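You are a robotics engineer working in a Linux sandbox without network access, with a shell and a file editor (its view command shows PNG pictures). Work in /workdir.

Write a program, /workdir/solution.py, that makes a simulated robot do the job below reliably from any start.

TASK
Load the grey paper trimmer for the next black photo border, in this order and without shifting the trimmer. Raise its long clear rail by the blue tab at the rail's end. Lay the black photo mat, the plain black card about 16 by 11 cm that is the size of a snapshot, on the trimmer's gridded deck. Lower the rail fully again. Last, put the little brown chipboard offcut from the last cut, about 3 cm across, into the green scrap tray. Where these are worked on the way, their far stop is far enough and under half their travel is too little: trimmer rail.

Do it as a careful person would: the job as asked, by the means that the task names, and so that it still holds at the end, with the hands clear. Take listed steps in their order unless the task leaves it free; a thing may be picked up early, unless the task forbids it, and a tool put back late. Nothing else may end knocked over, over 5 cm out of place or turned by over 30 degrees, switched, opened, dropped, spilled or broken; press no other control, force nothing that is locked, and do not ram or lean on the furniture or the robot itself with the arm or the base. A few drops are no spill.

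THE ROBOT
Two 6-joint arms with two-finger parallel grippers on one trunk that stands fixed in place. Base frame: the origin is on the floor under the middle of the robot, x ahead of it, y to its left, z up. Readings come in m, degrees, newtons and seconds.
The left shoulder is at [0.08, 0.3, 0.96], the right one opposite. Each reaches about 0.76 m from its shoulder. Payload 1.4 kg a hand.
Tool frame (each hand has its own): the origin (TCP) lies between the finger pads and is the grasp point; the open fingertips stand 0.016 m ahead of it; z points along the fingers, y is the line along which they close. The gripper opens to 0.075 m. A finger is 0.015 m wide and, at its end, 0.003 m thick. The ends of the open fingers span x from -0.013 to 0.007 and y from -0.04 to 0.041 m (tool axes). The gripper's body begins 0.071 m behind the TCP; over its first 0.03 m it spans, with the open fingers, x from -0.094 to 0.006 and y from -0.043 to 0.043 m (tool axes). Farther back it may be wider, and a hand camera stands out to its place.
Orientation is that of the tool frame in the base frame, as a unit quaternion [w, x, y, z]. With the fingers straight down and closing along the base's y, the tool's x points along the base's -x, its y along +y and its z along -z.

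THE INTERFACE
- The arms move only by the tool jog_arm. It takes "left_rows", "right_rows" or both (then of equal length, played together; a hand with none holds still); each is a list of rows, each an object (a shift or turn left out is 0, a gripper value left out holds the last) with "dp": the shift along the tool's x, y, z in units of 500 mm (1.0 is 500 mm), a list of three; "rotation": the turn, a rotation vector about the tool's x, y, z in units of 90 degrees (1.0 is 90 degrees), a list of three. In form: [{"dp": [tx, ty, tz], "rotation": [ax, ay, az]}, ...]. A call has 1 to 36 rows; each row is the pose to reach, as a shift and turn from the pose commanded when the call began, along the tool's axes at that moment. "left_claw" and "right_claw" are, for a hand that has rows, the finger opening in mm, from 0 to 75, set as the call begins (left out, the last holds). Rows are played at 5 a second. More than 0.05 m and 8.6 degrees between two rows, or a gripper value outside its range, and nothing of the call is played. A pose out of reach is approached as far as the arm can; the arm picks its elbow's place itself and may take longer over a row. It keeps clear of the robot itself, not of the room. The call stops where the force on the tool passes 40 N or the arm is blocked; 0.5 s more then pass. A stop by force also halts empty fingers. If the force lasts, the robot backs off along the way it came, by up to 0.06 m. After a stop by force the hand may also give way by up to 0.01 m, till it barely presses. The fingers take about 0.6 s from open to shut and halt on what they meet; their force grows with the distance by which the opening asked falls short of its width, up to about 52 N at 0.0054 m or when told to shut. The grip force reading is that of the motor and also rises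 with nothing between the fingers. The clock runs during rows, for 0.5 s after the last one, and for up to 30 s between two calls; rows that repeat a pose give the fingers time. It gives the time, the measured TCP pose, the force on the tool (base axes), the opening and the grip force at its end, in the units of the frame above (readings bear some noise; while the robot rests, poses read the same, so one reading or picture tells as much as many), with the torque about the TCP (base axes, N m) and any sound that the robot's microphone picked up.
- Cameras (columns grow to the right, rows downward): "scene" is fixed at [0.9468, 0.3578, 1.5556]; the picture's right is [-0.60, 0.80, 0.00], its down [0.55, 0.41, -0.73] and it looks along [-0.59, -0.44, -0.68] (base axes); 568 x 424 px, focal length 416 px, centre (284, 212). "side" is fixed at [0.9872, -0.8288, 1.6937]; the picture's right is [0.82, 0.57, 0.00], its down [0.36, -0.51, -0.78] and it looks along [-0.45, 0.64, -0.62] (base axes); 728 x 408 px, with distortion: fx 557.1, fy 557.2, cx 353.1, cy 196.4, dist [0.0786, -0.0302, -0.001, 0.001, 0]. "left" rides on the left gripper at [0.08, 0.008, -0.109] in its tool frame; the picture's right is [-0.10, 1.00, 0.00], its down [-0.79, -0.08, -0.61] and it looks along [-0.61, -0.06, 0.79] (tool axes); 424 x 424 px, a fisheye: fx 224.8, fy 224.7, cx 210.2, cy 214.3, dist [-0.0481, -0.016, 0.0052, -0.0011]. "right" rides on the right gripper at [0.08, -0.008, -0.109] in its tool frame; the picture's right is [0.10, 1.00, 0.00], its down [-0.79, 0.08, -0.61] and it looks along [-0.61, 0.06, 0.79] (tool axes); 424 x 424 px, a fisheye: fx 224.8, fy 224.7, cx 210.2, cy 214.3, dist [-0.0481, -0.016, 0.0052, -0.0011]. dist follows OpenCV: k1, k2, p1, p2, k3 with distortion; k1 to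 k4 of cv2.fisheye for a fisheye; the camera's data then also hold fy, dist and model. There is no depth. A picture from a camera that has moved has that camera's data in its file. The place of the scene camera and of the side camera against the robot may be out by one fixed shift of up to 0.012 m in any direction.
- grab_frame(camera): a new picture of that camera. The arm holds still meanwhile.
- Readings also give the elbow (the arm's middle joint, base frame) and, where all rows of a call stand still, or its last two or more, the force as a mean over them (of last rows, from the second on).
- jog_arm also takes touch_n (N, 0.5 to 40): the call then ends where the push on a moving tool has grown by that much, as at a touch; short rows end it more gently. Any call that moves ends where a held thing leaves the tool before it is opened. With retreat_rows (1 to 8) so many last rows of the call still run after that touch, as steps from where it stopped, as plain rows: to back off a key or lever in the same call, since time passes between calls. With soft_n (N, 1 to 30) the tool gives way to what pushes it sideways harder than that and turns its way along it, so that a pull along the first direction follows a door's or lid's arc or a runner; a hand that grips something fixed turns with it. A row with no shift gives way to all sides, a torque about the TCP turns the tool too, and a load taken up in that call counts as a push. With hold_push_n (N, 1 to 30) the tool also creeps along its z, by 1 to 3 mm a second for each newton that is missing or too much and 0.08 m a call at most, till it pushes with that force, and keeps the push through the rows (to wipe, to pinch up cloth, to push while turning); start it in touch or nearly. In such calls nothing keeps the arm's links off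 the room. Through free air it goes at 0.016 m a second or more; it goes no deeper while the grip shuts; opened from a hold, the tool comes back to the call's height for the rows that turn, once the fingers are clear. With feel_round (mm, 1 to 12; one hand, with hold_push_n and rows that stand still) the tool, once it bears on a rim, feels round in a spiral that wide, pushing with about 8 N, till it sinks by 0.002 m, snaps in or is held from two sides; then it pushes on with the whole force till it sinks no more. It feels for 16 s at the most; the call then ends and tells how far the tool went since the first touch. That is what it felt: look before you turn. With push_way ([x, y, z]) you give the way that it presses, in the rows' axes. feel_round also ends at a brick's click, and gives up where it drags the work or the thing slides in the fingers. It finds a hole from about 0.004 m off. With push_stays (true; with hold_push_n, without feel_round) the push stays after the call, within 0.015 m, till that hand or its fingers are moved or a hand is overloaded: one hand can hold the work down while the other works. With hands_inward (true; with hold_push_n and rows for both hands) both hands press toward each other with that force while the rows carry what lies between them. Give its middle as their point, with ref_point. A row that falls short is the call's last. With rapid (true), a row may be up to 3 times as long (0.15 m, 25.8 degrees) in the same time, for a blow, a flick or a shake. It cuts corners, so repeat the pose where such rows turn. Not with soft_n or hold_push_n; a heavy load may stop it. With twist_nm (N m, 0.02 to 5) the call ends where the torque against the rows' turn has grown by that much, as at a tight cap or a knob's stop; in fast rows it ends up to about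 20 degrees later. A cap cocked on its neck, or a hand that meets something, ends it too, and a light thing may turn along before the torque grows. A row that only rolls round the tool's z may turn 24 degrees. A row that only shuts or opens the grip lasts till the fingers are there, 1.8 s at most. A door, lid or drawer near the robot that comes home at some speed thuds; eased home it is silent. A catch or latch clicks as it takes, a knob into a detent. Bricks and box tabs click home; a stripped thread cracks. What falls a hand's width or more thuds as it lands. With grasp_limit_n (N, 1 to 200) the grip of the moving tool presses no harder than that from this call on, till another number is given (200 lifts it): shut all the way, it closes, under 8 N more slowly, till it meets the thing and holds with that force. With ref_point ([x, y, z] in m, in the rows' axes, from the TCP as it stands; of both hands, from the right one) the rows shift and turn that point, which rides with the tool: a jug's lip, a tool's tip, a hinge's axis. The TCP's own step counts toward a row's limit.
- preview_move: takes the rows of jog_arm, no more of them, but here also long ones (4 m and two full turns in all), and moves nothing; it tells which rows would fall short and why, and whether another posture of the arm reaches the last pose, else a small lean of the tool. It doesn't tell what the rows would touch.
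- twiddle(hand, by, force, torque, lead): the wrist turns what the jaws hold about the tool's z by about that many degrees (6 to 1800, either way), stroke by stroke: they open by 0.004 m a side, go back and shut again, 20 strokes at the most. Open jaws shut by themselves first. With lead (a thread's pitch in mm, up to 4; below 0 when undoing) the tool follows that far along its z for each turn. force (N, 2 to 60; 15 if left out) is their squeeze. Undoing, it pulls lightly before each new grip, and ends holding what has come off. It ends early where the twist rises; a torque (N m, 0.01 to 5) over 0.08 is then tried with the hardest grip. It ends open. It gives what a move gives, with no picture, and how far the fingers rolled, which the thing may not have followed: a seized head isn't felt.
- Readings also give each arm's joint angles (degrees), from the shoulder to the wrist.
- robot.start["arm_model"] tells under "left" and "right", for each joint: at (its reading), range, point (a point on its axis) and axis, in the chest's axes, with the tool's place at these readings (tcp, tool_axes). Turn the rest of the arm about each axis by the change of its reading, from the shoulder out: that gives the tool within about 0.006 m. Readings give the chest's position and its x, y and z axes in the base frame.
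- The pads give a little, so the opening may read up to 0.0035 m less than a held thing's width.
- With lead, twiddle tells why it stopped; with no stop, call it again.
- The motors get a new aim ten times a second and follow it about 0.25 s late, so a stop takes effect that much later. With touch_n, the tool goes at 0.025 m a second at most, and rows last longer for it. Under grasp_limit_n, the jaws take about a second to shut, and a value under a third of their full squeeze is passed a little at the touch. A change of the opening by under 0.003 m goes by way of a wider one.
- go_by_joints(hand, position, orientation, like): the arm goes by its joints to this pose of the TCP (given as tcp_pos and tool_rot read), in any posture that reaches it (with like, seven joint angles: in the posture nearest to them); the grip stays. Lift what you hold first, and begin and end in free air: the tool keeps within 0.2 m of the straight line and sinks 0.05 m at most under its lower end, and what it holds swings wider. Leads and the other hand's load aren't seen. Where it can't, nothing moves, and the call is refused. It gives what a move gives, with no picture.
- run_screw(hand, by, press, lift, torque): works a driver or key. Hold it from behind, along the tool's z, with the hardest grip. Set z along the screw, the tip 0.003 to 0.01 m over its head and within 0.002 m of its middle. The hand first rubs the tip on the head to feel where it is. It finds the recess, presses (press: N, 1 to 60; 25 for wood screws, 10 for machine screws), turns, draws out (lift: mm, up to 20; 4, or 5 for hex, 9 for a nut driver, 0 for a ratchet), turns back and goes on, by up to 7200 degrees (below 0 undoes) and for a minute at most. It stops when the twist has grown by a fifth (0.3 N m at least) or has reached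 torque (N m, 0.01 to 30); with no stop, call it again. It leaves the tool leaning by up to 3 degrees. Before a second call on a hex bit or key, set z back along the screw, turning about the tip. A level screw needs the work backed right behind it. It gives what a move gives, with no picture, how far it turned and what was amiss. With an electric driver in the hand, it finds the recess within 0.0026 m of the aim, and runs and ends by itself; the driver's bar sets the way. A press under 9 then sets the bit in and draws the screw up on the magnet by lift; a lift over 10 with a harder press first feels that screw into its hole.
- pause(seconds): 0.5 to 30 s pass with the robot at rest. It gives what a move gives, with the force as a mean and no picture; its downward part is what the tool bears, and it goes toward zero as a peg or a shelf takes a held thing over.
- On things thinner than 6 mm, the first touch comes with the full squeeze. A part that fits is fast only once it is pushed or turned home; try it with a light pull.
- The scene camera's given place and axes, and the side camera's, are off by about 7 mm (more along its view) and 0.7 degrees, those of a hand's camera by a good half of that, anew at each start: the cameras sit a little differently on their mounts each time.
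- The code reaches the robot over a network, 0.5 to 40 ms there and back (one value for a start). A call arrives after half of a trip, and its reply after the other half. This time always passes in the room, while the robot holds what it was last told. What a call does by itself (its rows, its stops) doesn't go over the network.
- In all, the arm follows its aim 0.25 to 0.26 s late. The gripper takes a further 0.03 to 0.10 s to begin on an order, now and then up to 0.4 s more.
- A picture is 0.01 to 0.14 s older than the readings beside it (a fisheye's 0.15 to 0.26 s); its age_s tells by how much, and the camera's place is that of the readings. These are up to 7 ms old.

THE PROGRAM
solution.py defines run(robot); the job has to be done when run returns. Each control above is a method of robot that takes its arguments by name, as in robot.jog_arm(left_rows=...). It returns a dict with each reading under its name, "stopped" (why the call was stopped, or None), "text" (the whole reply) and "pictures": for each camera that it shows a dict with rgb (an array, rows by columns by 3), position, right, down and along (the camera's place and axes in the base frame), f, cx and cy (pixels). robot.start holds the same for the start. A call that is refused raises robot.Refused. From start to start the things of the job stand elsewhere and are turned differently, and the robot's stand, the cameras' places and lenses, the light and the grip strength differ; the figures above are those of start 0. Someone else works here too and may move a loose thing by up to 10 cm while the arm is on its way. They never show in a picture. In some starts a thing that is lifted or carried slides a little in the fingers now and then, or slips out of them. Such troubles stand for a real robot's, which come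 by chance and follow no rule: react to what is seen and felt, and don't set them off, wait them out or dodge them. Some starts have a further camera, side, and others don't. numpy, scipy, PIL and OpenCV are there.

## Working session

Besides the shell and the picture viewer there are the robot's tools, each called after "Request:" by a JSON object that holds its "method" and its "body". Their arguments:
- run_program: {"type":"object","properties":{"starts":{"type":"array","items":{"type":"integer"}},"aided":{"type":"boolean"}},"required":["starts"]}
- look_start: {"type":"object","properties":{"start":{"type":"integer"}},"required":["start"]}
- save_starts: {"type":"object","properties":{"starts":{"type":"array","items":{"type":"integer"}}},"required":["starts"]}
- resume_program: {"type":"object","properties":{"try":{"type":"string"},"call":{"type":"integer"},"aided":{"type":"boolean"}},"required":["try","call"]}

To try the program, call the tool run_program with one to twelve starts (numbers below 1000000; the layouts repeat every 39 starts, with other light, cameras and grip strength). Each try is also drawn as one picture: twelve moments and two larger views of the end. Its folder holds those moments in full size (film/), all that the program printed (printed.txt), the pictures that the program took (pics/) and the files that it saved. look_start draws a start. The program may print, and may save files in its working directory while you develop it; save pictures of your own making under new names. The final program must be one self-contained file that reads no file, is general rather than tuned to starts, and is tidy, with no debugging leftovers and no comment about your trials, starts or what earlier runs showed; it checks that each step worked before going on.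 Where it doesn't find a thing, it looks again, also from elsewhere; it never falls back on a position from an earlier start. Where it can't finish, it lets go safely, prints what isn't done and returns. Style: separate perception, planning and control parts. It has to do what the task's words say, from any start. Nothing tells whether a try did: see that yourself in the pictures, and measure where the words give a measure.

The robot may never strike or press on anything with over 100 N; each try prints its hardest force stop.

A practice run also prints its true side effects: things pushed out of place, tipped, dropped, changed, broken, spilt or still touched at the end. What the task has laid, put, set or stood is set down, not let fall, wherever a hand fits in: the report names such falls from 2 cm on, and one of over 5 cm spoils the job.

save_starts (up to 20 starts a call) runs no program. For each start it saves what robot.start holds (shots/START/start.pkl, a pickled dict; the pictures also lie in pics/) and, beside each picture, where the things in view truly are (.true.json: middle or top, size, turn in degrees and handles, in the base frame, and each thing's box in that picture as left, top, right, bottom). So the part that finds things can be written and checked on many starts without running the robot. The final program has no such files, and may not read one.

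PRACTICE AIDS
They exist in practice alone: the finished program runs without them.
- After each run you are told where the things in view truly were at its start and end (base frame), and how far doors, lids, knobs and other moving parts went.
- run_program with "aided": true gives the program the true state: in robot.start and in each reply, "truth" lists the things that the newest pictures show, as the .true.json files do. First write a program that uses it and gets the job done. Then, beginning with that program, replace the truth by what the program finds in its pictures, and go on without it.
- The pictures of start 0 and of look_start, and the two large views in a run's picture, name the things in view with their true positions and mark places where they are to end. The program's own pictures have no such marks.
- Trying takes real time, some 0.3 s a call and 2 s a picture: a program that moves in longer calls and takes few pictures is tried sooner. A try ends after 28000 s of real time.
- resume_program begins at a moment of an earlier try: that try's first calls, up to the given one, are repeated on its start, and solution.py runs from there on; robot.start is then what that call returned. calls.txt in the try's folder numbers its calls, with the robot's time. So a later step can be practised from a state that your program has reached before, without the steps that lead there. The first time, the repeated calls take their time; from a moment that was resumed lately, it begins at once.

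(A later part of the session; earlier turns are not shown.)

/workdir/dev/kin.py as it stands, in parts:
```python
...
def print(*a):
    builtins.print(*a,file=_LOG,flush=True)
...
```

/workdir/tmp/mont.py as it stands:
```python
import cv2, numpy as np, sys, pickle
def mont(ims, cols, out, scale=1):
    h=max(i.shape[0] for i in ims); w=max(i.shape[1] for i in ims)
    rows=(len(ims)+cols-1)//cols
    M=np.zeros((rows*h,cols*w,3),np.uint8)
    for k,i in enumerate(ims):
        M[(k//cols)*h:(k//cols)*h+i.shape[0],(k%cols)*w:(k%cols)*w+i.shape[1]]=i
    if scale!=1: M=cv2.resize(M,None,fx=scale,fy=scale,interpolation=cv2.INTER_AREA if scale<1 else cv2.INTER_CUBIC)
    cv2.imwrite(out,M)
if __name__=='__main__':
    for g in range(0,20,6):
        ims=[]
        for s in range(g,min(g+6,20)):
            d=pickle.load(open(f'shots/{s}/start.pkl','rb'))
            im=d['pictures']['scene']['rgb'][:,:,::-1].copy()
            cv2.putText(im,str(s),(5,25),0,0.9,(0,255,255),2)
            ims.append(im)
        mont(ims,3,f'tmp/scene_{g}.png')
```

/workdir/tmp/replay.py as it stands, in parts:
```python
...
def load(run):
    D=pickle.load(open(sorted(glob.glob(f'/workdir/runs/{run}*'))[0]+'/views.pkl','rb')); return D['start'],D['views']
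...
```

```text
truly, at the start (base frame, m): trimmer rail middle [0.56, -0.037, 0.774], turned to -0.0 degrees (shut 0.0, open 100.0); black photo mat middle [0.382, 0.198, 0.762], its own corners [[0.287, 0.219, 0.76], [0.396, 0.102, 0.76], [0.477, 0.177, 0.76], [0.368, 0.294, 0.76]], 100% lying open; trimmer deck top [0.528, 0.009, 0.771], turned -45.0 degrees; chipboard offcut middle [0.455, 0.262, 0.761], turned 104.0 degrees; green scrap tray middle [0.512, 0.296, 0.775], turned 135.0 degrees; beach snapshot middle [0.247, 0.361, 0.762], its own corners [[0.157, 0.372, 0.76], [0.271, 0.272, 0.76], [0.338, 0.349, 0.76], [0.224, 0.449, 0.761]], 100% lying open; hills snapshot middle [0.392, 0.463, 0.762], its own corners [[0.304, 0.485, 0.76], [0.405, 0.373, 0.76], [0.481, 0.441, 0.76], [0.38, 0.554, 0.76]], 100% lying open; swing-out ruler middle [0.461, 0.098, 0.768], turned to 0.0 degrees (shut 0.0, open 90.0); rubber brayer middle [0.353, 0.601, 0.772], turned -42.0 degrees; fern card middle [0.685, 0.331, 0.763], its own corners [[0.635, 0.291, 0.76], [0.708, 0.272, 0.763], [0.735, 0.37, 0.762], [0.662, 0.39, 0.76]], 100% lying open; width stop middle [0.654, 0.117, 0.779], slid to 0.0 (shut 0.0, open 0.09); journal card middle [0.477, 0.598, 0.761], its own corners [[0.415, 0.585, 0.76], [0.471, 0.534, 0.76], [0.54, 0.61, 0.76], [0.483, 0.661, 0.76]], 100% lying open; paper trimmer middle [0.528, 0.015, 0.77], turned -45.0 degrees; narrow black mat middle [0.562, 0.583, 0.761], its own corners [[0.48, 0.516, 0.76], [0.501, 0.497, 0.76], [0.644, 0.65, 0.76], [0.623, 0.67, 0.76]], 100% lying open; rubber roller middle [0.403, 0.658, 0.776], turned to -0.1 degrees (shut 0.0, open 360.0); black feather die-cut middle [0.758, 0.334, 0.763], turned -25.0 degrees
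truly, at the end (base frame, m): trimmer rail middle [0.56, -0.037, 0.774], turned to 0.2 degrees (shut 0.0, open 100.0); black photo mat middle [0.529, 0.011, 0.772], its own corners [[0.539, 0.108, 0.773], [0.436, -0.014, 0.769], [0.52, -0.085, 0.77], [0.623, 0.037, 0.774]], 100% lying open; trimmer deck top [0.528, 0.009, 0.771], turned -45.0 degrees; chipboard offcut middle [0.496, 0.334, 0.765], turned 69.0 degrees; green scrap tray middle [0.496, 0.329, 0.775], turned 135.0 degrees; rubber brayer middle [0.353, 0.601, 0.772], turned -42.0 degrees; hills snapshot middle [0.392, 0.463, 0.762], its own corners [[0.304, 0.485, 0.76], [0.405, 0.373, 0.76], [0.481, 0.441, 0.76], [0.38, 0.554, 0.76]], 100% lying open; beach snapshot middle [0.247, 0.361, 0.762], its own corners [[0.157, 0.372, 0.76], [0.271, 0.272, 0.76], [0.338, 0.349, 0.76], [0.224, 0.449, 0.761]], 100% lying open; rubber roller middle [0.403, 0.658, 0.776], turned to -0.1 degrees (shut 0.0, open 360.0); journal card middle [0.477, 0.598, 0.761], its own corners [[0.415, 0.585, 0.76], [0.471, 0.534, 0.76], [0.54, 0.61, 0.76], [0.483, 0.661, 0.76]], 100% lying open
truly, parts that move: trimmer rail turns from 0 (shut) to 100 (open) degrees: -0 at the start, -0 to 99.4 on the way, 0.2 at the end; swing-out ruler turns from 0 (shut) to 90 (open) degrees: 0 at the start, 0 to 0 on the way, 0 at the end; width stop slides from 0 (shut) to 90 (open) mm: 0 at the start, 0 to 0 on the way, 0 at the end; rubber roller turns from 0 (shut) to 360 (open) degrees: -0.1 at the start, -0.1 to -0.1 on the way, -0.1 at the end

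start 16077: the program ran to its end; ended at 332 s after 131 calls; force stops 0; side effects: none; picture: runs/063_start16077/film.png
truly, at the start (base frame, m): trimmer rail middle [0.631, -0.037, 0.774], turned to -0.0 degrees (shut 0.0, open 100.0); black photo mat middle [0.453, 0.198, 0.762], its own corners [[0.358, 0.219, 0.76], [0.467, 0.102, 0.76], [0.547, 0.177, 0.76], [0.438, 0.294, 0.76]], 100% lying open; trimmer deck top [0.599, 0.009, 0.771], turned -45.0 degrees; chipboard offcut middle [0.616, 0.253, 0.761], turned 113.0 degrees; green scrap tray middle [0.566, 0.345, 0.775], turned 36.0 degrees; beach snapshot middle [0.318, 0.361, 0.762], its own corners [[0.227, 0.372, 0.76], [0.342, 0.272, 0.76], [0.409, 0.349, 0.76], [0.294, 0.449, 0.761]], 100% lying open; hills snapshot middle [0.463, 0.463, 0.762], its own corners [[0.375, 0.485, 0.76], [0.476, 0.373, 0.76], [0.552, 0.441, 0.76], [0.45, 0.554, 0.76]], 100% lying open; swing-out ruler middle [0.532, 0.098, 0.768], turned to 0.0 degrees (shut 0.0, open 90.0); rubber brayer middle [0.424, 0.601, 0.772], turned -42.0 degrees; journal card middle [0.548, 0.598, 0.761], its own corners [[0.486, 0.585, 0.76], [0.542, 0.534, 0.76], [0.61, 0.61, 0.76], [0.554, 0.661, 0.76]], 100% lying open; paper trimmer middle [0.598, 0.015, 0.77], turned -45.0 degrees; fern card middle [0.756, 0.331, 0.763], its own corners [[0.706, 0.291, 0.76], [0.779, 0.272, 0.763], [0.805, 0.37, 0.762], [0.732, 0.39, 0.76]], 100% lying open; rubber roller middle [0.474, 0.658, 0.776], turned to -0.1 degrees (shut 0.0, open 360.0); narrow black mat middle [0.633, 0.583, 0.761], its own corners [[0.551, 0.516, 0.76], [0.572, 0.497, 0.76], [0.715, 0.65, 0.76], [0.694, 0.67, 0.76]], 100% lying open; width stop middle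 [0.725, 0.117, 0.779], slid to 0.0 (shut 0.0, open 0.09); black feather die-cut middle [0.828, 0.334, 0.763], turned -25.0 degrees
truly, at the end (base frame, m): trimmer rail middle [0.631, -0.037, 0.774], turned to 0.2 degrees (shut 0.0, open 100.0); black photo mat middle [0.602, 0.006, 0.772], its own corners [[0.619, 0.101, 0.774], [0.507, -0.013, 0.77], [0.585, -0.09, 0.77], [0.697, 0.024, 0.774]], 100% lying open; trimmer deck top [0.599, 0.009, 0.771], turned -45.0 degrees; chipboard offcut middle [0.569, 0.343, 0.765], turned 121.0 degrees; green scrap tray middle [0.566, 0.345, 0.775], turned 36.0 degrees; rubber brayer middle [0.424, 0.601, 0.772], turned -42.0 degrees; beach snapshot middle [0.318, 0.361, 0.762], its own corners [[0.227, 0.372, 0.76], [0.342, 0.272, 0.76], [0.409, 0.349, 0.76], [0.294, 0.449, 0.761]], 100% lying open; hills snapshot middle [0.463, 0.463, 0.762], its own corners [[0.375, 0.485, 0.76], [0.476, 0.373, 0.76], [0.552, 0.441, 0.76], [0.45, 0.554, 0.76]], 100% lying open; rubber roller middle [0.474, 0.658, 0.776], turned to -0.1 degrees (shut 0.0, open 360.0)
truly, parts that move: trimmer rail turns from 0 (shut) to 100 (open) degrees: -0 at the start, -0 to 99.3 on the way, 0.2 at the end; swing-out ruler turns from 0 (shut) to 90 (open) degrees: 0 at the start, 0 to 0 on the way, 0 at the end; rubber roller turns from 0 (shut) to 360 (open) degrees: -0.1 at the start, -0.1 to -0.1 on the way, -0.1 at the end; width stop slides from 0 (shut) to 90 (open) mm: 0 at the start, 0 to 0 on the way, 0 at the end

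start 16198: the program ran to its end; ended at 315 s after 127 calls; force stops 0; side effects: none; picture: runs/063_start16198/film.png
truly, at the start (base frame, m): trimmer rail middle [0.631, -0.037, 0.774], turned to -0.0 degrees (shut 0.0, open 100.0); black photo mat middle [0.453, 0.198, 0.762], its own corners [[0.358, 0.219, 0.76], [0.467, 0.102, 0.76], [0.547, 0.177, 0.76], [0.438, 0.294, 0.76]], 100% lying open; trimmer deck top [0.599, 0.009, 0.771], turned -45.0 degrees; chipboard offcut middle [0.65, 0.259, 0.761], turned 72.0 degrees; green scrap tray middle [0.601, 0.356, 0.775], turned 138.0 degrees; beach snapshot middle [0.318, 0.361, 0.762], its own corners [[0.227, 0.372, 0.76], [0.342, 0.272, 0.76], [0.409, 0.349, 0.76], [0.294, 0.449, 0.761]], 100% lying open; hills snapshot middle [0.463, 0.463, 0.762], its own corners [[0.375, 0.485, 0.76], [0.476, 0.373, 0.76], [0.552, 0.441, 0.76], [0.45, 0.554, 0.76]], 100% lying open; swing-out ruler middle [0.532, 0.098, 0.768], turned to 0.0 degrees (shut 0.0, open 90.0); rubber brayer middle [0.424, 0.601, 0.772], turned -42.0 degrees; journal card middle [0.548, 0.598, 0.761], its own corners [[0.486, 0.585, 0.76], [0.542, 0.534, 0.76], [0.61, 0.61, 0.76], [0.554, 0.661, 0.76]], 100% lying open; paper trimmer middle [0.598, 0.015, 0.77], turned -45.0 degrees; fern card middle [0.756, 0.331, 0.763], its own corners [[0.706, 0.291, 0.76], [0.779, 0.272, 0.763], [0.805, 0.37, 0.762], [0.732, 0.39, 0.76]], 100% lying open; rubber roller middle [0.474, 0.658, 0.776], turned to -0.1 degrees (shut 0.0, open 360.0); narrow black mat middle [0.633, 0.583, 0.761], its own corners [[0.551, 0.516, 0.76], [0.572, 0.497, 0.76], [0.715, 0.65, 0.76], [0.694, 0.67, 0.76]], 100% lying open; width stop middle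 [0.725, 0.117, 0.779], slid to 0.0 (shut 0.0, open 0.09); black feather die-cut middle [0.828, 0.334, 0.763], turned -25.0 degrees
truly, at the end (base frame, m): trimmer rail middle [0.631, -0.037, 0.774], turned to 0.2 degrees (shut 0.0, open 100.0); black photo mat middle [0.601, 0.009, 0.772], its own corners [[0.614, 0.105, 0.774], [0.506, -0.013, 0.769], [0.587, -0.087, 0.77], [0.695, 0.031, 0.774]], 100% lying open; trimmer deck top [0.599, 0.009, 0.771], turned -45.0 degrees; chipboard offcut middle [0.6, 0.356, 0.765], turned 84.0 degrees; green scrap tray middle [0.601, 0.356, 0.775], turned 138.0 degrees; rubber brayer middle [0.424, 0.601, 0.772], turned -42.0 degrees; beach snapshot middle [0.318, 0.361, 0.762], its own corners [[0.227, 0.372, 0.76], [0.342, 0.272, 0.76], [0.409, 0.349, 0.76], [0.294, 0.449, 0.761]], 100% lying open; hills snapshot middle [0.463, 0.463, 0.762], its own corners [[0.375, 0.485, 0.76], [0.476, 0.373, 0.76], [0.552, 0.441, 0.76], [0.45, 0.554, 0.76]], 100% lying open; rubber roller middle [0.474, 0.658, 0.776], turned to -0.1 degrees (shut 0.0, open 360.0)
truly, parts that move: trimmer rail turns from 0 (shut) to 100 (open) degrees: -0 at the start, -0 to 99.5 on the way, 0.2 at the end; swing-out ruler turns from 0 (shut) to 90 (open) degrees: 0 at the start, 0 to 0 on the way, 0 at the end; rubber roller turns from 0 (shut) to 360 (open) degrees: -0.1 at the start, -0.1 to -0.1 on the way, -0.1 at the end; width stop slides from 0 (shut) to 90 (open) mm: 0 at the start, 0 to 0 on the way, 0 at the end

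start 16316: the program ran to its end; ended at 307 s after 127 calls; force stops 0; side effects: none; picture: runs/063_start16316/film.png
truly, at the start (base frame, m): trimmer rail middle [0.595, -0.072, 0.774], turned to -0.0 degrees (shut 0.0, open 100.0); black photo mat middle [0.417, 0.163, 0.762], its own corners [[0.323, 0.183, 0.76], [0.432, 0.067, 0.76], [0.512, 0.142, 0.76], [0.403, 0.258, 0.76]], 100% lying open; trimmer deck top [0.563, -0.026, 0.771], turned -45.0 degrees; chipboard offcut middle [0.549, 0.239, 0.761], turned 163.0 degrees; green scrap tray middle [0.581, 0.353, 0.775], turned 104.0 degrees; beach snapshot middle [0.283, 0.325, 0.762], its own corners [[0.192, 0.337, 0.76], [0.307, 0.237, 0.76], [0.374, 0.314, 0.76], [0.259, 0.414, 0.761]], 100% lying open; hills snapshot middle [0.428, 0.428, 0.762], its own corners [[0.339, 0.45, 0.76], [0.441, 0.337, 0.76], [0.516, 0.405, 0.76], [0.415, 0.518, 0.76]], 100% lying open; rubber brayer middle [0.388, 0.566, 0.772], turned -42.0 degrees; swing-out ruler middle [0.496, 0.062, 0.768], turned to 0.0 degrees (shut 0.0, open 90.0); journal card middle [0.513, 0.562, 0.761], its own corners [[0.45, 0.55, 0.76], [0.506, 0.499, 0.76], [0.575, 0.575, 0.76], [0.519, 0.625, 0.76]], 100% lying open; narrow black mat middle [0.597, 0.548, 0.761], its own corners [[0.515, 0.481, 0.76], [0.536, 0.461, 0.76], [0.68, 0.615, 0.76], [0.659, 0.635, 0.76]], 100% lying open; rubber roller middle [0.438, 0.622, 0.776], turned to -0.1 degrees (shut 0.0, open 360.0); fern card middle [0.72, 0.296, 0.763], its own corners [[0.671, 0.256, 0.76], [0.744, 0.236, 0.763], [0.77, 0.335, 0.762], [0.697, 0.355, 0.76]], 100% lying open; paper trimmer middle [0.563, -0.02, 0.77], turned -45.0 degrees; width stop middle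 [0.689, 0.081, 0.779], slid to 0.0 (shut 0.0, open 0.09); black feather die-cut middle [0.793, 0.298, 0.763], turned -25.0 degrees
truly, at the end (base frame, m): trimmer rail middle [0.595, -0.073, 0.774], turned to 0.1 degrees (shut 0.0, open 100.0); black photo mat middle [0.565, -0.026, 0.772], its own corners [[0.578, 0.071, 0.774], [0.471, -0.048, 0.769], [0.553, -0.122, 0.77], [0.66, -0.003, 0.774]], 100% lying open; trimmer deck top [0.564, -0.026, 0.771], turned -45.0 degrees; chipboard offcut middle [0.58, 0.353, 0.765], turned 177.0 degrees; green scrap tray middle [0.581, 0.353, 0.775], turned 104.0 degrees; rubber brayer middle [0.388, 0.566, 0.772], turned -42.0 degrees; rubber roller middle [0.438, 0.622, 0.776], turned to -0.1 degrees (shut 0.0, open 360.0); beach snapshot middle [0.283, 0.325, 0.762], its own corners [[0.192, 0.337, 0.76], [0.307, 0.237, 0.76], [0.374, 0.314, 0.76], [0.259, 0.414, 0.761]], 100% lying open; hills snapshot middle [0.428, 0.428, 0.762], its own corners [[0.339, 0.45, 0.76], [0.441, 0.337, 0.76], [0.516, 0.405, 0.76], [0.415, 0.518, 0.76]], 100% lying open; journal card middle [0.513, 0.562, 0.761], its own corners [[0.45, 0.55, 0.76], [0.506, 0.499, 0.76], [0.575, 0.575, 0.76], [0.519, 0.625, 0.76]], 100% lying open
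truly, parts that move: trimmer rail turns from 0 (shut) to 100 (open) degrees: -0 at the start, -0 to 99.1 on the way, 0.1 at the end; swing-out ruler turns from 0 (shut) to 90 (open) degrees: 0 at the start, 0 to 0 on the way, 0 at the end; rubber roller turns from 0 (shut) to 360 (open) degrees: -0.1 at the start, -0.1 to -0.1 on the way, -0.1 at the end; width stop slides from 0 (shut) to 90 (open) mm: 0 at the start, 0 to 0 on the way, 0 at the end

start 16435: the program ran to its end; ended at 316 s after 128 calls; force stops 0; side effects: none; picture: runs/063_start16435/film.png
truly, at the start (base frame, m): trimmer rail middle [0.595, -0.002, 0.774], turned to -0.0 degrees (shut 0.0, open 100.0); black photo mat middle [0.417, 0.233, 0.762], its own corners [[0.323, 0.254, 0.76], [0.432, 0.137, 0.76], [0.512, 0.212, 0.76], [0.403, 0.329, 0.76]], 100% lying open; trimmer deck top [0.563, 0.045, 0.771], turned -45.0 degrees; chipboard offcut middle [0.533, 0.333, 0.761], turned 44.0 degrees; green scrap tray middle [0.604, 0.447, 0.775], turned -65.0 degrees; beach snapshot middle [0.283, 0.396, 0.762], its own corners [[0.192, 0.407, 0.76], [0.307, 0.308, 0.76], [0.374, 0.385, 0.76], [0.259, 0.484, 0.761]], 100% lying open; swing-out ruler middle [0.496, 0.133, 0.768], turned to 0.0 degrees (shut 0.0, open 90.0); hills snapshot middle [0.428, 0.498, 0.762], its own corners [[0.339, 0.521, 0.76], [0.441, 0.408, 0.76], [0.516, 0.476, 0.76], [0.415, 0.589, 0.76]], 100% lying open; paper trimmer middle [0.563, 0.051, 0.77], turned -45.0 degrees; rubber brayer middle [0.388, 0.637, 0.772], turned -42.0 degrees; width stop middle [0.689, 0.152, 0.779], slid to 0.0 (shut 0.0, open 0.09); fern card middle [0.72, 0.366, 0.763], its own corners [[0.671, 0.327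, 0.76], [0.744, 0.307, 0.763], [0.77, 0.406, 0.762], [0.697, 0.425, 0.76]], 100% lying open; journal card middle [0.513, 0.633, 0.761], its own corners [[0.45, 0.621, 0.76], [0.506, 0.57, 0.76], [0.575, 0.645, 0.76], [0.519, 0.696, 0.76]], 100% lying open; narrow black mat middle [0.597, 0.619, 0.761], its own corners [[0.515, 0.552, 0.76], [0.536, 0.532, 0.76], [0.68, 0.686, 0.76], [0.659, 0.705, 0.76]], 100% lying open; rubber roller middle [0.438, 0.693, 0.776], turned to -0.1 degrees (shut 0.0, open 360.0); black feather die-cut middle [0.793, 0.369, 0.763], turned -25.0 degrees
truly, at the end (base frame, m): trimmer rail middle [0.595, -0.001, 0.774], turned to 0.1 degrees (shut 0.0, open 100.0); black photo mat middle [0.567, 0.046, 0.772], its own corners [[0.583, 0.142, 0.774], [0.472, 0.027, 0.771], [0.55, -0.049, 0.77], [0.662, 0.065, 0.774]], 100% lying open; trimmer deck top [0.564, 0.045, 0.771], turned -45.0 degrees; chipboard offcut middle [0.603, 0.447, 0.765], turned 57.0 degrees; green scrap tray middle [0.604, 0.447, 0.775], turned -65.0 degrees; beach snapshot middle [0.283, 0.396, 0.762], its own corners [[0.192, 0.407, 0.76], [0.307, 0.308, 0.76], [0.374, 0.385, 0.76], [0.259, 0.484, 0.761]], 100% lying open; rubber brayer middle [0.388, 0.637, 0.772], turned -42.0 degrees; hills snapshot middle [0.428, 0.498, 0.762], its own corners [[0.339, 0.521, 0.76], [0.441, 0.408, 0.76], [0.516, 0.476, 0.76], [0.415, 0.589, 0.76]], 100% lying open; rubber roller middle [0.438, 0.693, 0.776], turned to -0.1 degrees (shut 0.0, open 360.0)
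truly, parts that move: trimmer rail turns from 0 (shut) to 100 (open) degrees: -0 at the start, -0 to 99.5 on the way, 0.1 at the end; swing-out ruler turns from 0 (shut) to 90 (open) degrees: 0 at the start, 0 to 0 on the way, 0 at the end; width stop slides from 0 (shut) to 90 (open) mm: 0 at the start, 0 to 0 on the way, 0 at the end; rubber roller turns from 0 (shut) to 360 (open) degrees: -0.1 at the start, -0.1 to -0.1 on the way, -0.1 at the end

start 16554: the program ran to its end; ended at 322 s after 127 calls; force stops 0; side effects: none; picture: runs/063_start16554/film.png
truly, at the start (base frame, m): trimmer rail middle [0.56, -0.108, 0.774], turned to -0.0 degrees (shut 0.0, open 100.0); black photo mat middle [0.382, 0.127, 0.762], its own corners [[0.287, 0.148, 0.76], [0.396, 0.031, 0.76], [0.477, 0.106, 0.76], [0.368, 0.223, 0.76]], 100% lying open; trimmer deck top [0.528, -0.061, 0.771], turned -45.0 degrees; chipboard offcut middle [0.465, 0.204, 0.761], turned -30.0 degrees; green scrap tray middle [0.522, 0.3, 0.775], turned 87.0 degrees; hills snapshot middle [0.392, 0.392, 0.762], its own corners [[0.304, 0.415, 0.76], [0.405, 0.302, 0.76], [0.481, 0.37, 0.76], [0.38, 0.483, 0.76]], 100% lying open; beach snapshot middle [0.247, 0.29, 0.762], its own corners [[0.157, 0.301, 0.76], [0.271, 0.202, 0.76], [0.338, 0.279, 0.76], [0.224, 0.378, 0.761]], 100% lying open; rubber brayer middle [0.353, 0.531, 0.772], turned -42.0 degrees; journal card middle [0.477, 0.527, 0.761], its own corners [[0.415, 0.515, 0.76], [0.471, 0.464, 0.76], [0.54, 0.539, 0.76], [0.483, 0.59, 0.76]], 100% lying open; narrow black mat middle [0.562, 0.513, 0.761], its own corners [[0.48, 0.446, 0.76], [0.501, 0.426, 0.76], [0.644, 0.579, 0.76], [0.623, 0.599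, 0.76]], 100% lying open; paper trimmer middle [0.528, -0.055, 0.77], turned -45.0 degrees; rubber roller middle [0.403, 0.587, 0.776], turned to -0.1 degrees (shut 0.0, open 360.0); swing-out ruler middle [0.461, 0.027, 0.768], turned to 0.0 degrees (shut 0.0, open 90.0); fern card middle [0.685, 0.26, 0.763], its own corners [[0.635, 0.221, 0.76], [0.708, 0.201, 0.763], [0.735, 0.3, 0.762], [0.662, 0.319, 0.76]], 100% lying open; width stop middle [0.654, 0.046, 0.779], slid to 0.0 (shut 0.0, open 0.09); black feather die-cut middle [0.758, 0.263, 0.763], turned -25.0 degrees
truly, at the end (base frame, m): trimmer rail middle [0.56, -0.108, 0.774], turned to 0.1 degrees (shut 0.0, open 100.0); black photo mat middle [0.526, -0.062, 0.772], its own corners [[0.536, 0.034, 0.773], [0.432, -0.087, 0.769], [0.515, -0.159, 0.77], [0.62, -0.038, 0.774]], 100% lying open; trimmer deck top [0.528, -0.062, 0.771], turned -45.0 degrees; chipboard offcut middle [0.521, 0.299, 0.765], turned -18.0 degrees; green scrap tray middle [0.522, 0.3, 0.775], turned 87.0 degrees; rubber brayer middle [0.353, 0.531, 0.772], turned -42.0 degrees; rubber roller middle [0.403, 0.587, 0.776], turned to -0.1 degrees (shut 0.0, open 360.0); hills snapshot middle [0.392, 0.392, 0.762], its own corners [[0.304, 0.415, 0.76], [0.405, 0.302, 0.76], [0.481, 0.37, 0.76], [0.38, 0.483, 0.76]], 100% lying open; journal card middle [0.477, 0.527, 0.761], its own corners [[0.415, 0.515, 0.76], [0.471, 0.464, 0.76], [0.54, 0.539, 0.76], [0.483, 0.59, 0.76]], 100% lying open; beach snapshot middle [0.247, 0.29, 0.762], its own corners [[0.157, 0.301, 0.76], [0.271, 0.202, 0.76], [0.338, 0.279, 0.76], [0.224, 0.378, 0.761]], 100% lying open
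truly, parts that move: trimmer rail turns from 0 (shut) to 100 (open) degrees: -0 at the start, -0 to 99.2 on the way, 0.1 at the end; rubber roller turns from 0 (shut) to 360 (open) degrees: -0.1 at the start, -0.1 to -0.1 on the way, -0.1 at the end; swing-out ruler turns from 0 (shut) to 90 (open) degrees: 0 at the start, 0 to 0 on the way, 0 at the end; width stop slides from 0 (shut) to 90 (open) mm: 0 at the start, 0 to 0 on the way, 0 at the end

start 16672: the program ran to its end; ended at 476 s after 191 calls; force stops 0; side effects: none; picture: runs/063_start16672/film.png
truly, at the start (base frame, m): trimmer rail middle [0.631, -0.037, 0.774], turned to -0.0 degrees (shut 0.0, open 100.0); black photo mat middle [0.453, 0.198, 0.762], its own corners [[0.358, 0.219, 0.76], [0.467, 0.102, 0.76], [0.547, 0.177, 0.76], [0.438, 0.294, 0.76]], 100% lying open; trimmer deck top [0.599, 0.009, 0.771], turned -45.0 degrees; chipboard offcut middle [0.525, 0.243, 0.761], turned 113.0 degrees; green scrap tray middle [0.597, 0.404, 0.775], turned -125.0 degrees; beach snapshot middle [0.318, 0.361, 0.762], its own corners [[0.227, 0.372, 0.76], [0.342, 0.272, 0.76], [0.409, 0.349, 0.76], [0.294, 0.449, 0.761]], 100% lying open; hills snapshot middle [0.463, 0.463, 0.762], its own corners [[0.375, 0.485, 0.76], [0.476, 0.373, 0.76], [0.552, 0.441, 0.76], [0.45, 0.554, 0.76]], 100% lying open; swing-out ruler middle [0.532, 0.098, 0.768], turned to 0.0 degrees (shut 0.0, open 90.0); rubber brayer middle [0.424, 0.601, 0.772], turned -42.0 degrees; journal card middle [0.548, 0.598, 0.761], its own corners [[0.486, 0.585, 0.76], [0.542, 0.534, 0.76], [0.61, 0.61, 0.76], [0.554, 0.661, 0.76]], 100% lying open; paper trimmer middle [0.598, 0.015, 0.77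], turned -45.0 degrees; rubber roller middle [0.474, 0.658, 0.776], turned to -0.1 degrees (shut 0.0, open 360.0); fern card middle [0.756, 0.331, 0.763], its own corners [[0.706, 0.291, 0.76], [0.779, 0.272, 0.763], [0.805, 0.37, 0.762], [0.732, 0.39, 0.76]], 100% lying open; narrow black mat middle [0.633, 0.583, 0.761], its own corners [[0.551, 0.516, 0.76], [0.572, 0.497, 0.76], [0.715, 0.65, 0.76], [0.694, 0.67, 0.76]], 100% lying open; width stop middle [0.725, 0.117, 0.779], slid to 0.0 (shut 0.0, open 0.09)
truly, at the end (base frame, m): trimmer rail middle [0.631, -0.038, 0.774], turned to 0.2 degrees (shut 0.0, open 100.0); black photo mat middle [0.603, 0.009, 0.772], its own corners [[0.617, 0.105, 0.774], [0.508, -0.013, 0.77], [0.589, -0.087, 0.77], [0.698, 0.03, 0.774]], 100% lying open; trimmer deck top [0.599, 0.009, 0.771], turned -45.0 degrees; chipboard offcut middle [0.593, 0.404, 0.765], turned 113.0 degrees; green scrap tray middle [0.594, 0.403, 0.775], turned -127.0 degrees; rubber brayer middle [0.424, 0.601, 0.772], turned -42.0 degrees; beach snapshot middle [0.318, 0.361, 0.762], its own corners [[0.227, 0.372, 0.76], [0.342, 0.272, 0.76], [0.409, 0.349, 0.76], [0.294, 0.449, 0.761]], 100% lying open; hills snapshot middle [0.463, 0.463, 0.762], its own corners [[0.375, 0.485, 0.76], [0.476, 0.373, 0.76], [0.552, 0.441, 0.76], [0.45, 0.554, 0.76]], 100% lying open; rubber roller middle [0.474, 0.658, 0.776], turned to -0.1 degrees (shut 0.0, open 360.0)
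truly, parts that move: trimmer rail turns from 0 (shut) to 100 (open) degrees: -0 at the start, -0 to 96.9 on the way, 0.2 at the end; swing-out ruler turns from 0 (shut) to 90 (open) degrees: 0 at the start, 0 to 0 on the way, 0 at the end; rubber roller turns from 0 (shut) to 360 (open) degrees: -0.1 at the start, -0.1 to -0.1 on the way, -0.1 at the end; width stop slides from 0 (shut) to 90 (open) mm: 0 at the start, 0 to 0 on the way, 0 at the end

start 16790: the program ran to its end; ended at 316 s after 125 calls; force stops 0; side effects: none; picture: runs/063_start16790/film.png
truly, at the start (base frame, m): trimmer rail middle [0.595, -0.072, 0.774], turned to -0.0 degrees (shut 0.0, open 100.0); black photo mat middle [0.417, 0.163, 0.762], its own corners [[0.323, 0.183, 0.76], [0.432, 0.067, 0.76], [0.512, 0.142, 0.76], [0.403, 0.258, 0.76]], 100% lying open; trimmer deck top [0.563, -0.026, 0.771], turned -45.0 degrees; chipboard offcut middle [0.385, 0.288, 0.761], turned -164.0 degrees; green scrap tray middle [0.598, 0.385, 0.775], turned -164.0 degrees; beach snapshot middle [0.283, 0.325, 0.762], its own corners [[0.192, 0.337, 0.76], [0.307, 0.237, 0.76], [0.374, 0.314, 0.76], [0.259, 0.414, 0.761]], 100% lying open; hills snapshot middle [0.428, 0.428, 0.762], its own corners [[0.339, 0.45, 0.76], [0.441, 0.337, 0.76], [0.516, 0.405, 0.76], [0.415, 0.518, 0.76]], 100% lying open; rubber brayer middle [0.388, 0.566, 0.772], turned -42.0 degrees; swing-out ruler middle [0.496, 0.062, 0.768], turned to 0.0 degrees (shut 0.0, open 90.0); journal card middle [0.513, 0.562, 0.761], its own corners [[0.45, 0.55, 0.76], [0.506, 0.499, 0.76], [0.575, 0.575, 0.76], [0.519, 0.625, 0.76]], 100% lying open; narrow black mat middle [0.597, 0.548,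 0.761], its own corners [[0.515, 0.481, 0.76], [0.536, 0.461, 0.76], [0.68, 0.615, 0.76], [0.659, 0.635, 0.76]], 100% lying open; rubber roller middle [0.438, 0.622, 0.776], turned to -0.1 degrees (shut 0.0, open 360.0); paper trimmer middle [0.563, -0.02, 0.77], turned -45.0 degrees; fern card middle [0.72, 0.296, 0.763], its own corners [[0.671, 0.256, 0.76], [0.744, 0.236, 0.763], [0.77, 0.335, 0.762], [0.697, 0.355, 0.76]], 100% lying open; width stop middle [0.689, 0.081, 0.779], slid to 0.0 (shut 0.0, open 0.09); black feather die-cut middle [0.793, 0.298, 0.763], turned -25.0 degrees
truly, at the end (base frame, m): trimmer rail middle [0.596, -0.073, 0.774], turned to 0.1 degrees (shut 0.0, open 100.0); black photo mat middle [0.563, -0.029, 0.772], its own corners [[0.576, 0.068, 0.773], [0.469, -0.051, 0.769], [0.551, -0.125, 0.77], [0.658, -0.006, 0.774]], 100% lying open; trimmer deck top [0.564, -0.027, 0.771], turned -45.0 degrees; chipboard offcut middle [0.604, 0.383, 0.765], turned -147.0 degrees; green scrap tray middle [0.598, 0.385, 0.775], turned -164.0 degrees; rubber brayer middle [0.388, 0.566, 0.772], turned -42.0 degrees; rubber roller middle [0.438, 0.622, 0.776], turned to -0.1 degrees (shut 0.0, open 360.0); hills snapshot middle [0.428, 0.428, 0.762], its own corners [[0.339, 0.45, 0.76], [0.441, 0.337, 0.76], [0.516, 0.405, 0.76], [0.415, 0.518, 0.76]], 100% lying open; beach snapshot middle [0.283, 0.325, 0.762], its own corners [[0.192, 0.337, 0.76], [0.307, 0.237, 0.76], [0.374, 0.314, 0.76], [0.259, 0.414, 0.761]], 100% lying open; journal card middle [0.513, 0.562, 0.761], its own corners [[0.45, 0.55, 0.76], [0.506, 0.499, 0.76], [0.575, 0.575, 0.76], [0.519, 0.625, 0.76]], 100% lying open
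truly, parts that move: trimmer rail turns from 0 (shut) to 100 (open) degrees: -0 at the start, -0 to 99.2 on the way, 0.1 at the end; swing-out ruler turns from 0 (shut) to 90 (open) degrees: 0 at the start, 0 to 0 on the way, 0 at the end; rubber roller turns from 0 (shut) to 360 (open) degrees: -0.1 at the start, -0.1 to -0.1 on the way, -0.1 at the end; width stop slides from 0 (shut) to 90 (open) mm: 0 at the start, 0 to 0 on the way, 0 at the end

start 16909: the program ran to its end; ended at 310 s after 127 calls; force stops 0; side effects: none; picture: runs/063_start16909/film.png
truly, at the start (base frame, m): trimmer rail middle [0.595, -0.072, 0.774], turned to -0.0 degrees (shut 0.0, open 100.0); black photo mat middle [0.417, 0.163, 0.762], its own corners [[0.323, 0.183, 0.76], [0.432, 0.067, 0.76], [0.512, 0.142, 0.76], [0.403, 0.258, 0.76]], 100% lying open; trimmer deck top [0.563, -0.026, 0.771], turned -45.0 degrees; chipboard offcut middle [0.497, 0.24, 0.761], turned -129.0 degrees; green scrap tray middle [0.581, 0.35, 0.775], turned -119.0 degrees; beach snapshot middle [0.283, 0.325, 0.762], its own corners [[0.192, 0.337, 0.76], [0.307, 0.237, 0.76], [0.374, 0.314, 0.76], [0.259, 0.414, 0.761]], 100% lying open; hills snapshot middle [0.428, 0.428, 0.762], its own corners [[0.339, 0.45, 0.76], [0.441, 0.337, 0.76], [0.516, 0.405, 0.76], [0.415, 0.518, 0.76]], 100% lying open; rubber brayer middle [0.388, 0.566, 0.772], turned -42.0 degrees; swing-out ruler middle [0.496, 0.062, 0.768], turned to 0.0 degrees (shut 0.0, open 90.0); journal card middle [0.513, 0.562, 0.761], its own corners [[0.45, 0.55, 0.76], [0.506, 0.499, 0.76], [0.575, 0.575, 0.76], [0.519, 0.625, 0.76]], 100% lying open; paper trimmer middle [0.563, -0.02, 0.77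], turned -45.0 degrees; narrow black mat middle [0.597, 0.548, 0.761], its own corners [[0.515, 0.481, 0.76], [0.536, 0.461, 0.76], [0.68, 0.615, 0.76], [0.659, 0.635, 0.76]], 100% lying open; rubber roller middle [0.438, 0.622, 0.776], turned to -0.1 degrees (shut 0.0, open 360.0); fern card middle [0.72, 0.296, 0.763], its own corners [[0.671, 0.256, 0.76], [0.744, 0.236, 0.763], [0.77, 0.335, 0.762], [0.697, 0.355, 0.76]], 100% lying open; width stop middle [0.689, 0.081, 0.779], slid to 0.0 (shut 0.0, open 0.09); black compass die-cut middle [0.827, 0.308, 0.763], turned -48.0 degrees
truly, at the end (base frame, m): trimmer rail middle [0.596, -0.073, 0.774], turned to 0.1 degrees (shut 0.0, open 100.0); black photo mat middle [0.565, -0.028, 0.772], its own corners [[0.579, 0.068, 0.773], [0.47, -0.05, 0.769], [0.551, -0.124, 0.77], [0.659, -0.007, 0.774]], 100% lying open; trimmer deck top [0.564, -0.026, 0.771], turned -45.0 degrees; chipboard offcut middle [0.577, 0.353, 0.765], turned -116.0 degrees; green scrap tray middle [0.58, 0.35, 0.775], turned -119.0 degrees; rubber brayer middle [0.388, 0.566, 0.772], turned -42.0 degrees; rubber roller middle [0.438, 0.622, 0.776], turned to -0.1 degrees (shut 0.0, open 360.0); hills snapshot middle [0.428, 0.428, 0.762], its own corners [[0.339, 0.45, 0.76], [0.441, 0.337, 0.76], [0.516, 0.405, 0.76], [0.415, 0.518, 0.76]], 100% lying open; beach snapshot middle [0.283, 0.325, 0.762], its own corners [[0.192, 0.337, 0.76], [0.307, 0.237, 0.76], [0.374, 0.314, 0.76], [0.259, 0.414, 0.761]], 100% lying open; journal card middle [0.513, 0.562, 0.761], its own corners [[0.45, 0.55, 0.76], [0.506, 0.499, 0.76], [0.575, 0.575, 0.76], [0.519, 0.625, 0.76]], 100% lying open
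truly, parts that move: trimmer rail turns from 0 (shut) to 100 (open) degrees: -0 at the start, -0 to 99 on the way, 0.1 at the end; swing-out ruler turns from 0 (shut) to 90 (open) degrees: 0 at the start, 0 to 0 on the way, 0 at the end; rubber roller turns from 0 (shut) to 360 (open) degrees: -0.1 at the start, -0.1 to -0.1 on the way, -0.1 at the end; width stop slides from 0 (shut) to 90 (open) mm: 0 at the start, 0 to 0 on the way, 0 at the end
```

```bash
cd /workdir; cp solution.py tmp/solution_063.py; for r in 15603 15839 15958 16077 16672; do echo $r; awk '{printf "%s", ($4=="jog_arm"?"j":$4=="grab_frame"?"g":$4=="pause"?"P":"o"); if (NR%10==0) printf " "}' runs/063_start$r/calls.txt; echo; done; for r in 15603 15958 16672; do ls runs/063_start$r/pics | grep -E "(left|scene).png" | sed 's/.png//; s/_left/l/; s/_scene/s/' | tail -n +22 | tr '\n' ' '; echo; done; grep -c pause runs/063_*/calls.txt | sed 's/.*start//; s/.calls.txt//' | tr '\n' ' '
```

```text
15603
ggooggjgjg jgjgjgjgjg jgggjjjgjj jjjjjjjgjg ggjgjgjjjg jjjjgjjgjg jjjjjjPjjj jjjjjgjgjg ggjjjjjjjj jjgjgggjgg gjgjgjgjgP jjjgggjgjg jgjgjjjjjj jgggjjjjjg ggj
15839
ggooggjgjg jgjgjgjgjg jgggjjjgjj jjjjjjjgjg ggjgjgjjjg jjjjgjjgjg jjjjjjPjjj jjjjjgjgjg ggjjjjjjjj jjgjgggjgg gjgjgjgjgj gjjjjjjjjg ggjjjjjggg j
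15958
ggooggjgjg jgjgjgjgjg jgggjjjgjj jjjjjjjgjg ggjgjgjjjg jjjjgjjgjg jjjjjjPjjj jjjjjgjgjg ggjjjjjjjj jjgjgggjgg gjgjgjgjgj jjjjjjgggj gggjjjjjgg gj
16077
ggooggjgjg jgjgjgjgjg jgggjjjgjj jjjjjjjgjg ggjgjgjjjg jjjjgjjgjg jjjjjjPjjj jjjjjgjgjg ggjjjjjjjj jjjgjgggjg ggjgjgjgjg jgjjjjjjjg ggjjjjjggg j
16672
ggooggjgjg jgjgjgjgjg jgggjjjgjj jjjjjjjgjg ggjgjgjjjg jjjjgjjgjg jjjjjPjjjj jjjjgjgjgg gjjjjjjjjj jjgjgggjgg gjgjgjgjgj jjjjPjjjjg ggjgjgjgjg jjjjjPjjjj gggjgjgjgj gjjjjjPjjj jgggjgjgjg jgjjjjjjjg ggjjjjjggg j
075l 077l 097l 100l 102l 103s 117l 120l 121s 124l 125s 128l 130l 132l 135l 140l 141s 144l 146l 148l 151l 160l 161s 168l 169s 
075l 077l 097l 100l 102l 103s 117l 120l 121s 124l 125s 128l 130l 132l 135l 144l 145s 148l 149s 156l 157s 
076l 078l 097l 100l 102l 103s 118l 121l 122s 125l 126s 129l 131l 133l 136l 148l 149s 152l 154l 156l 159l 171l 172s 175l 177l 179l 182l 194l 195s 198l 200l 202l 204l 213l 214s 221l 222s 
15603:2 15721:1 15839:1 15958:1 16077:1 16198:1 16316:1 16435:1 16554:1 16672:4 16790:2 16909:1 
```

```bash
cd /workdir; python - <<'E'
import cv2,numpy as np,sys
sys.path.insert(0,'tmp')
from mont import mont
ims=[]
for r,ns in ((15603,['124_left','140_left']),(15958,['124_left','135_left','144_left']),(16672,['136_left','159_left','182_left','204_left','221_left'])):
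    for n in ns:
        im=cv2.imread(f'runs/063_start{r}/pics/{n}.png'); im=(255*(im/255)**0.7).astype(np.uint8)[20:340,52:372].copy()
        cv2.putText(im,f'{r} {n}',(3,14),0,0.5,(0,255,255),1); ims.append(im)
mont(ims,5,'tmp/a.png',1.0)
E
awk '{printf "%s", ($4=="jog_arm"?"j":$4=="grab_frame"?"g":$4=="pause"?"P":"o"); if (NR%10==0) printf " "}' runs/063_start16790/calls.txt; echo; ls runs/063_start16790/pics | grep -E "(left|scene).png" | sed 's/.png//; s/_left/l/; s/_scene/s/' | tail -n +22 | tr '\n' ' '; sed -n '110,115p;131,136p;152,157p' runs/063_start16672/calls.txt | tr '\n' ';'
```

```text
ggooggjgjg jgjgjgjgjg jgggjjjgjj jjjjjjgjgg gjgjgjjjgj jjjgjjgjgj jjjjjPjjjj jjjjgjgjgg gjjjjjjjjj jgjgggjggg jgjgjgjgjj jjjjjPjjjo jgggj
076l 078l 098l 100l 102l 103s 117l 120l 121s 124l 125s 128l 130l 133l 135l 151l 152s 110 293.1 s jog_arm;111 295.3 s jog_arm;112 297.5 s jog_arm;113 298.9 s jog_arm;114 302.0 s jog_arm;115 303.5 s pause;131 344.0 s jog_arm;132 346.4 s jog_arm;133 351.6 s jog_arm;134 353.0 s jog_arm;135 356.0 s jog_arm;136 357.5 s pause;152 399.3 s jog_arm;153 401.8 s jog_arm;154 403.8 s jog_arm;155 405.1 s jog_arm;156 408.3 s jog_arm;157 409.8 s pause;
```

View /workdir/tmp/a.png

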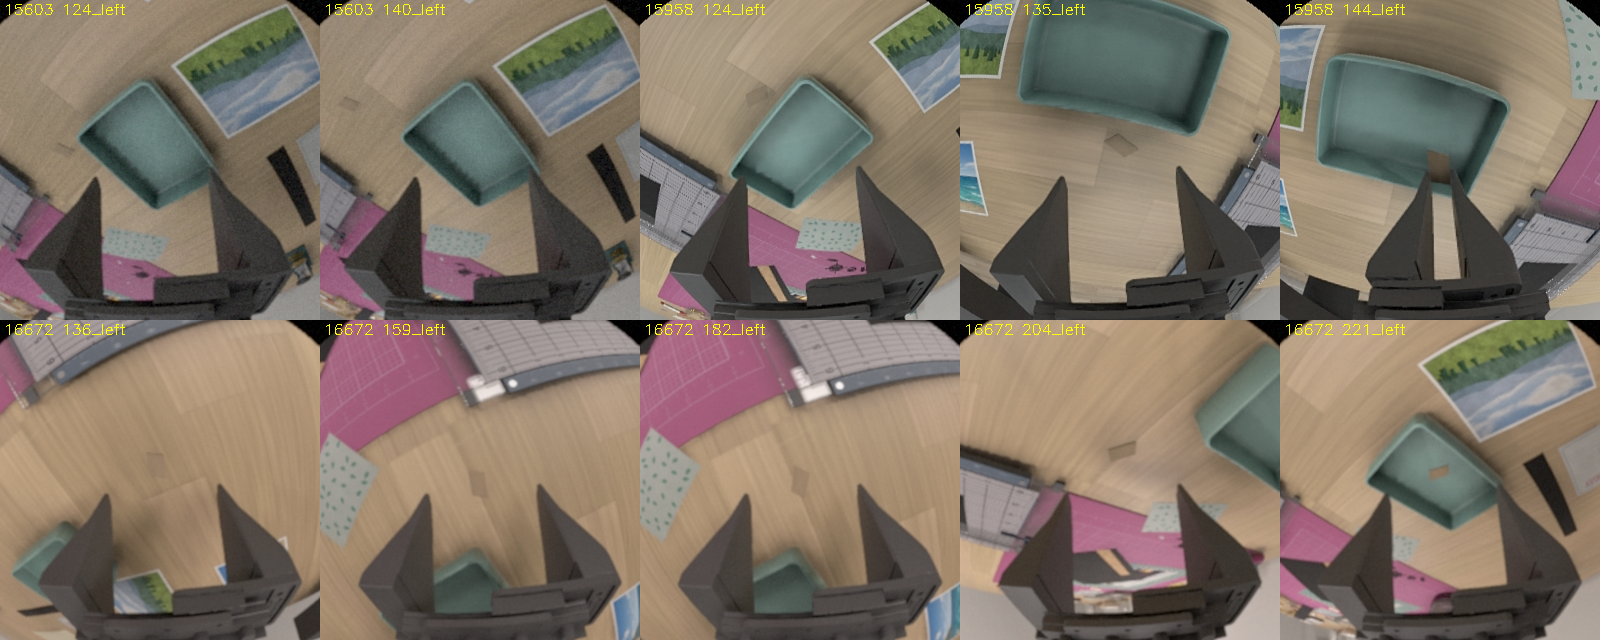

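```bash
cd /workdir; python - <<'E'
import cv2,numpy as np,sys,glob,json
sys.path.insert(0,'tmp')
from mont import mont
ims=[]
for run,P in (('063_start16672',[0.597,0.404,0.775]),('061_start12114',[0.575,0.397,0.775])):
    ref=None
    for f in sorted(glob.glob(f'runs/{run}/pics/*_scene.png'))[2:]:
        c=json.load(open(f[:-3]+'json')); d=np.array(P)-c['position']
        u,v=[int(c[k]+c['f']*(d@c[a])/(d@c['along'])) for k,a in (('cx','right'),('cy','down'))]
        im=cv2.imread(f)[v-45:v+45,u-50:u+50].astype(np.float32); g=cv2.GaussianBlur((im[...,1]-im[...,2])/(im.sum(-1)+30),(0,0),1).clip(-0.03,0.03)
        if ref is None: ref=g
        (dx,dy),r=cv2.phaseCorrelate(ref,g); print(f[-13:-10],f'{dx:.1f},{dy:.1f}({r:.1f})',end='  ')
    print()
for n in ('135_left','151_left'):
    im=cv2.imread(f'runs/063_start16790/pics/{n}.png'); ims.append((255*(im/255)**0.7).astype(np.uint8)[20:340,52:372].copy())
mont(ims,2,'tmp/a.png',1.0)
E
sed -n '113,117p' runs/063_start16790/calls.txt | tr '\n' ';'
```

```text
005 -0.0,0.0(1.0)  030 -0.0,-0.0(1.0)  054 -0.0,0.1(1.0)  103 -0.1,0.0(1.0)  122 -0.1,0.0(1.0)  126 0.0,-0.1(0.8)  149 0.0,0.0(0.7)  172 0.0,0.2(0.8)  195 -0.5,-0.5(0.8)  214 -0.7,-0.7(0.6)  222 -0.5,-0.8(0.6)  
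005 -0.0,0.0(1.0)  030 0.0,-0.0(1.0)  054 0.0,0.0(1.0)  103 0.0,0.0(1.0)  121 0.0,0.0(1.0)  125 -0.0,0.1(0.6)  145 -0.1,0.2(0.6)  153 1.0,0.1(0.6)  
113 288.2 s jog_arm;114 290.4 s jog_arm;115 298.9 s jog_arm;116 300.4 s pause;117 302.6 s jog_arm;
```

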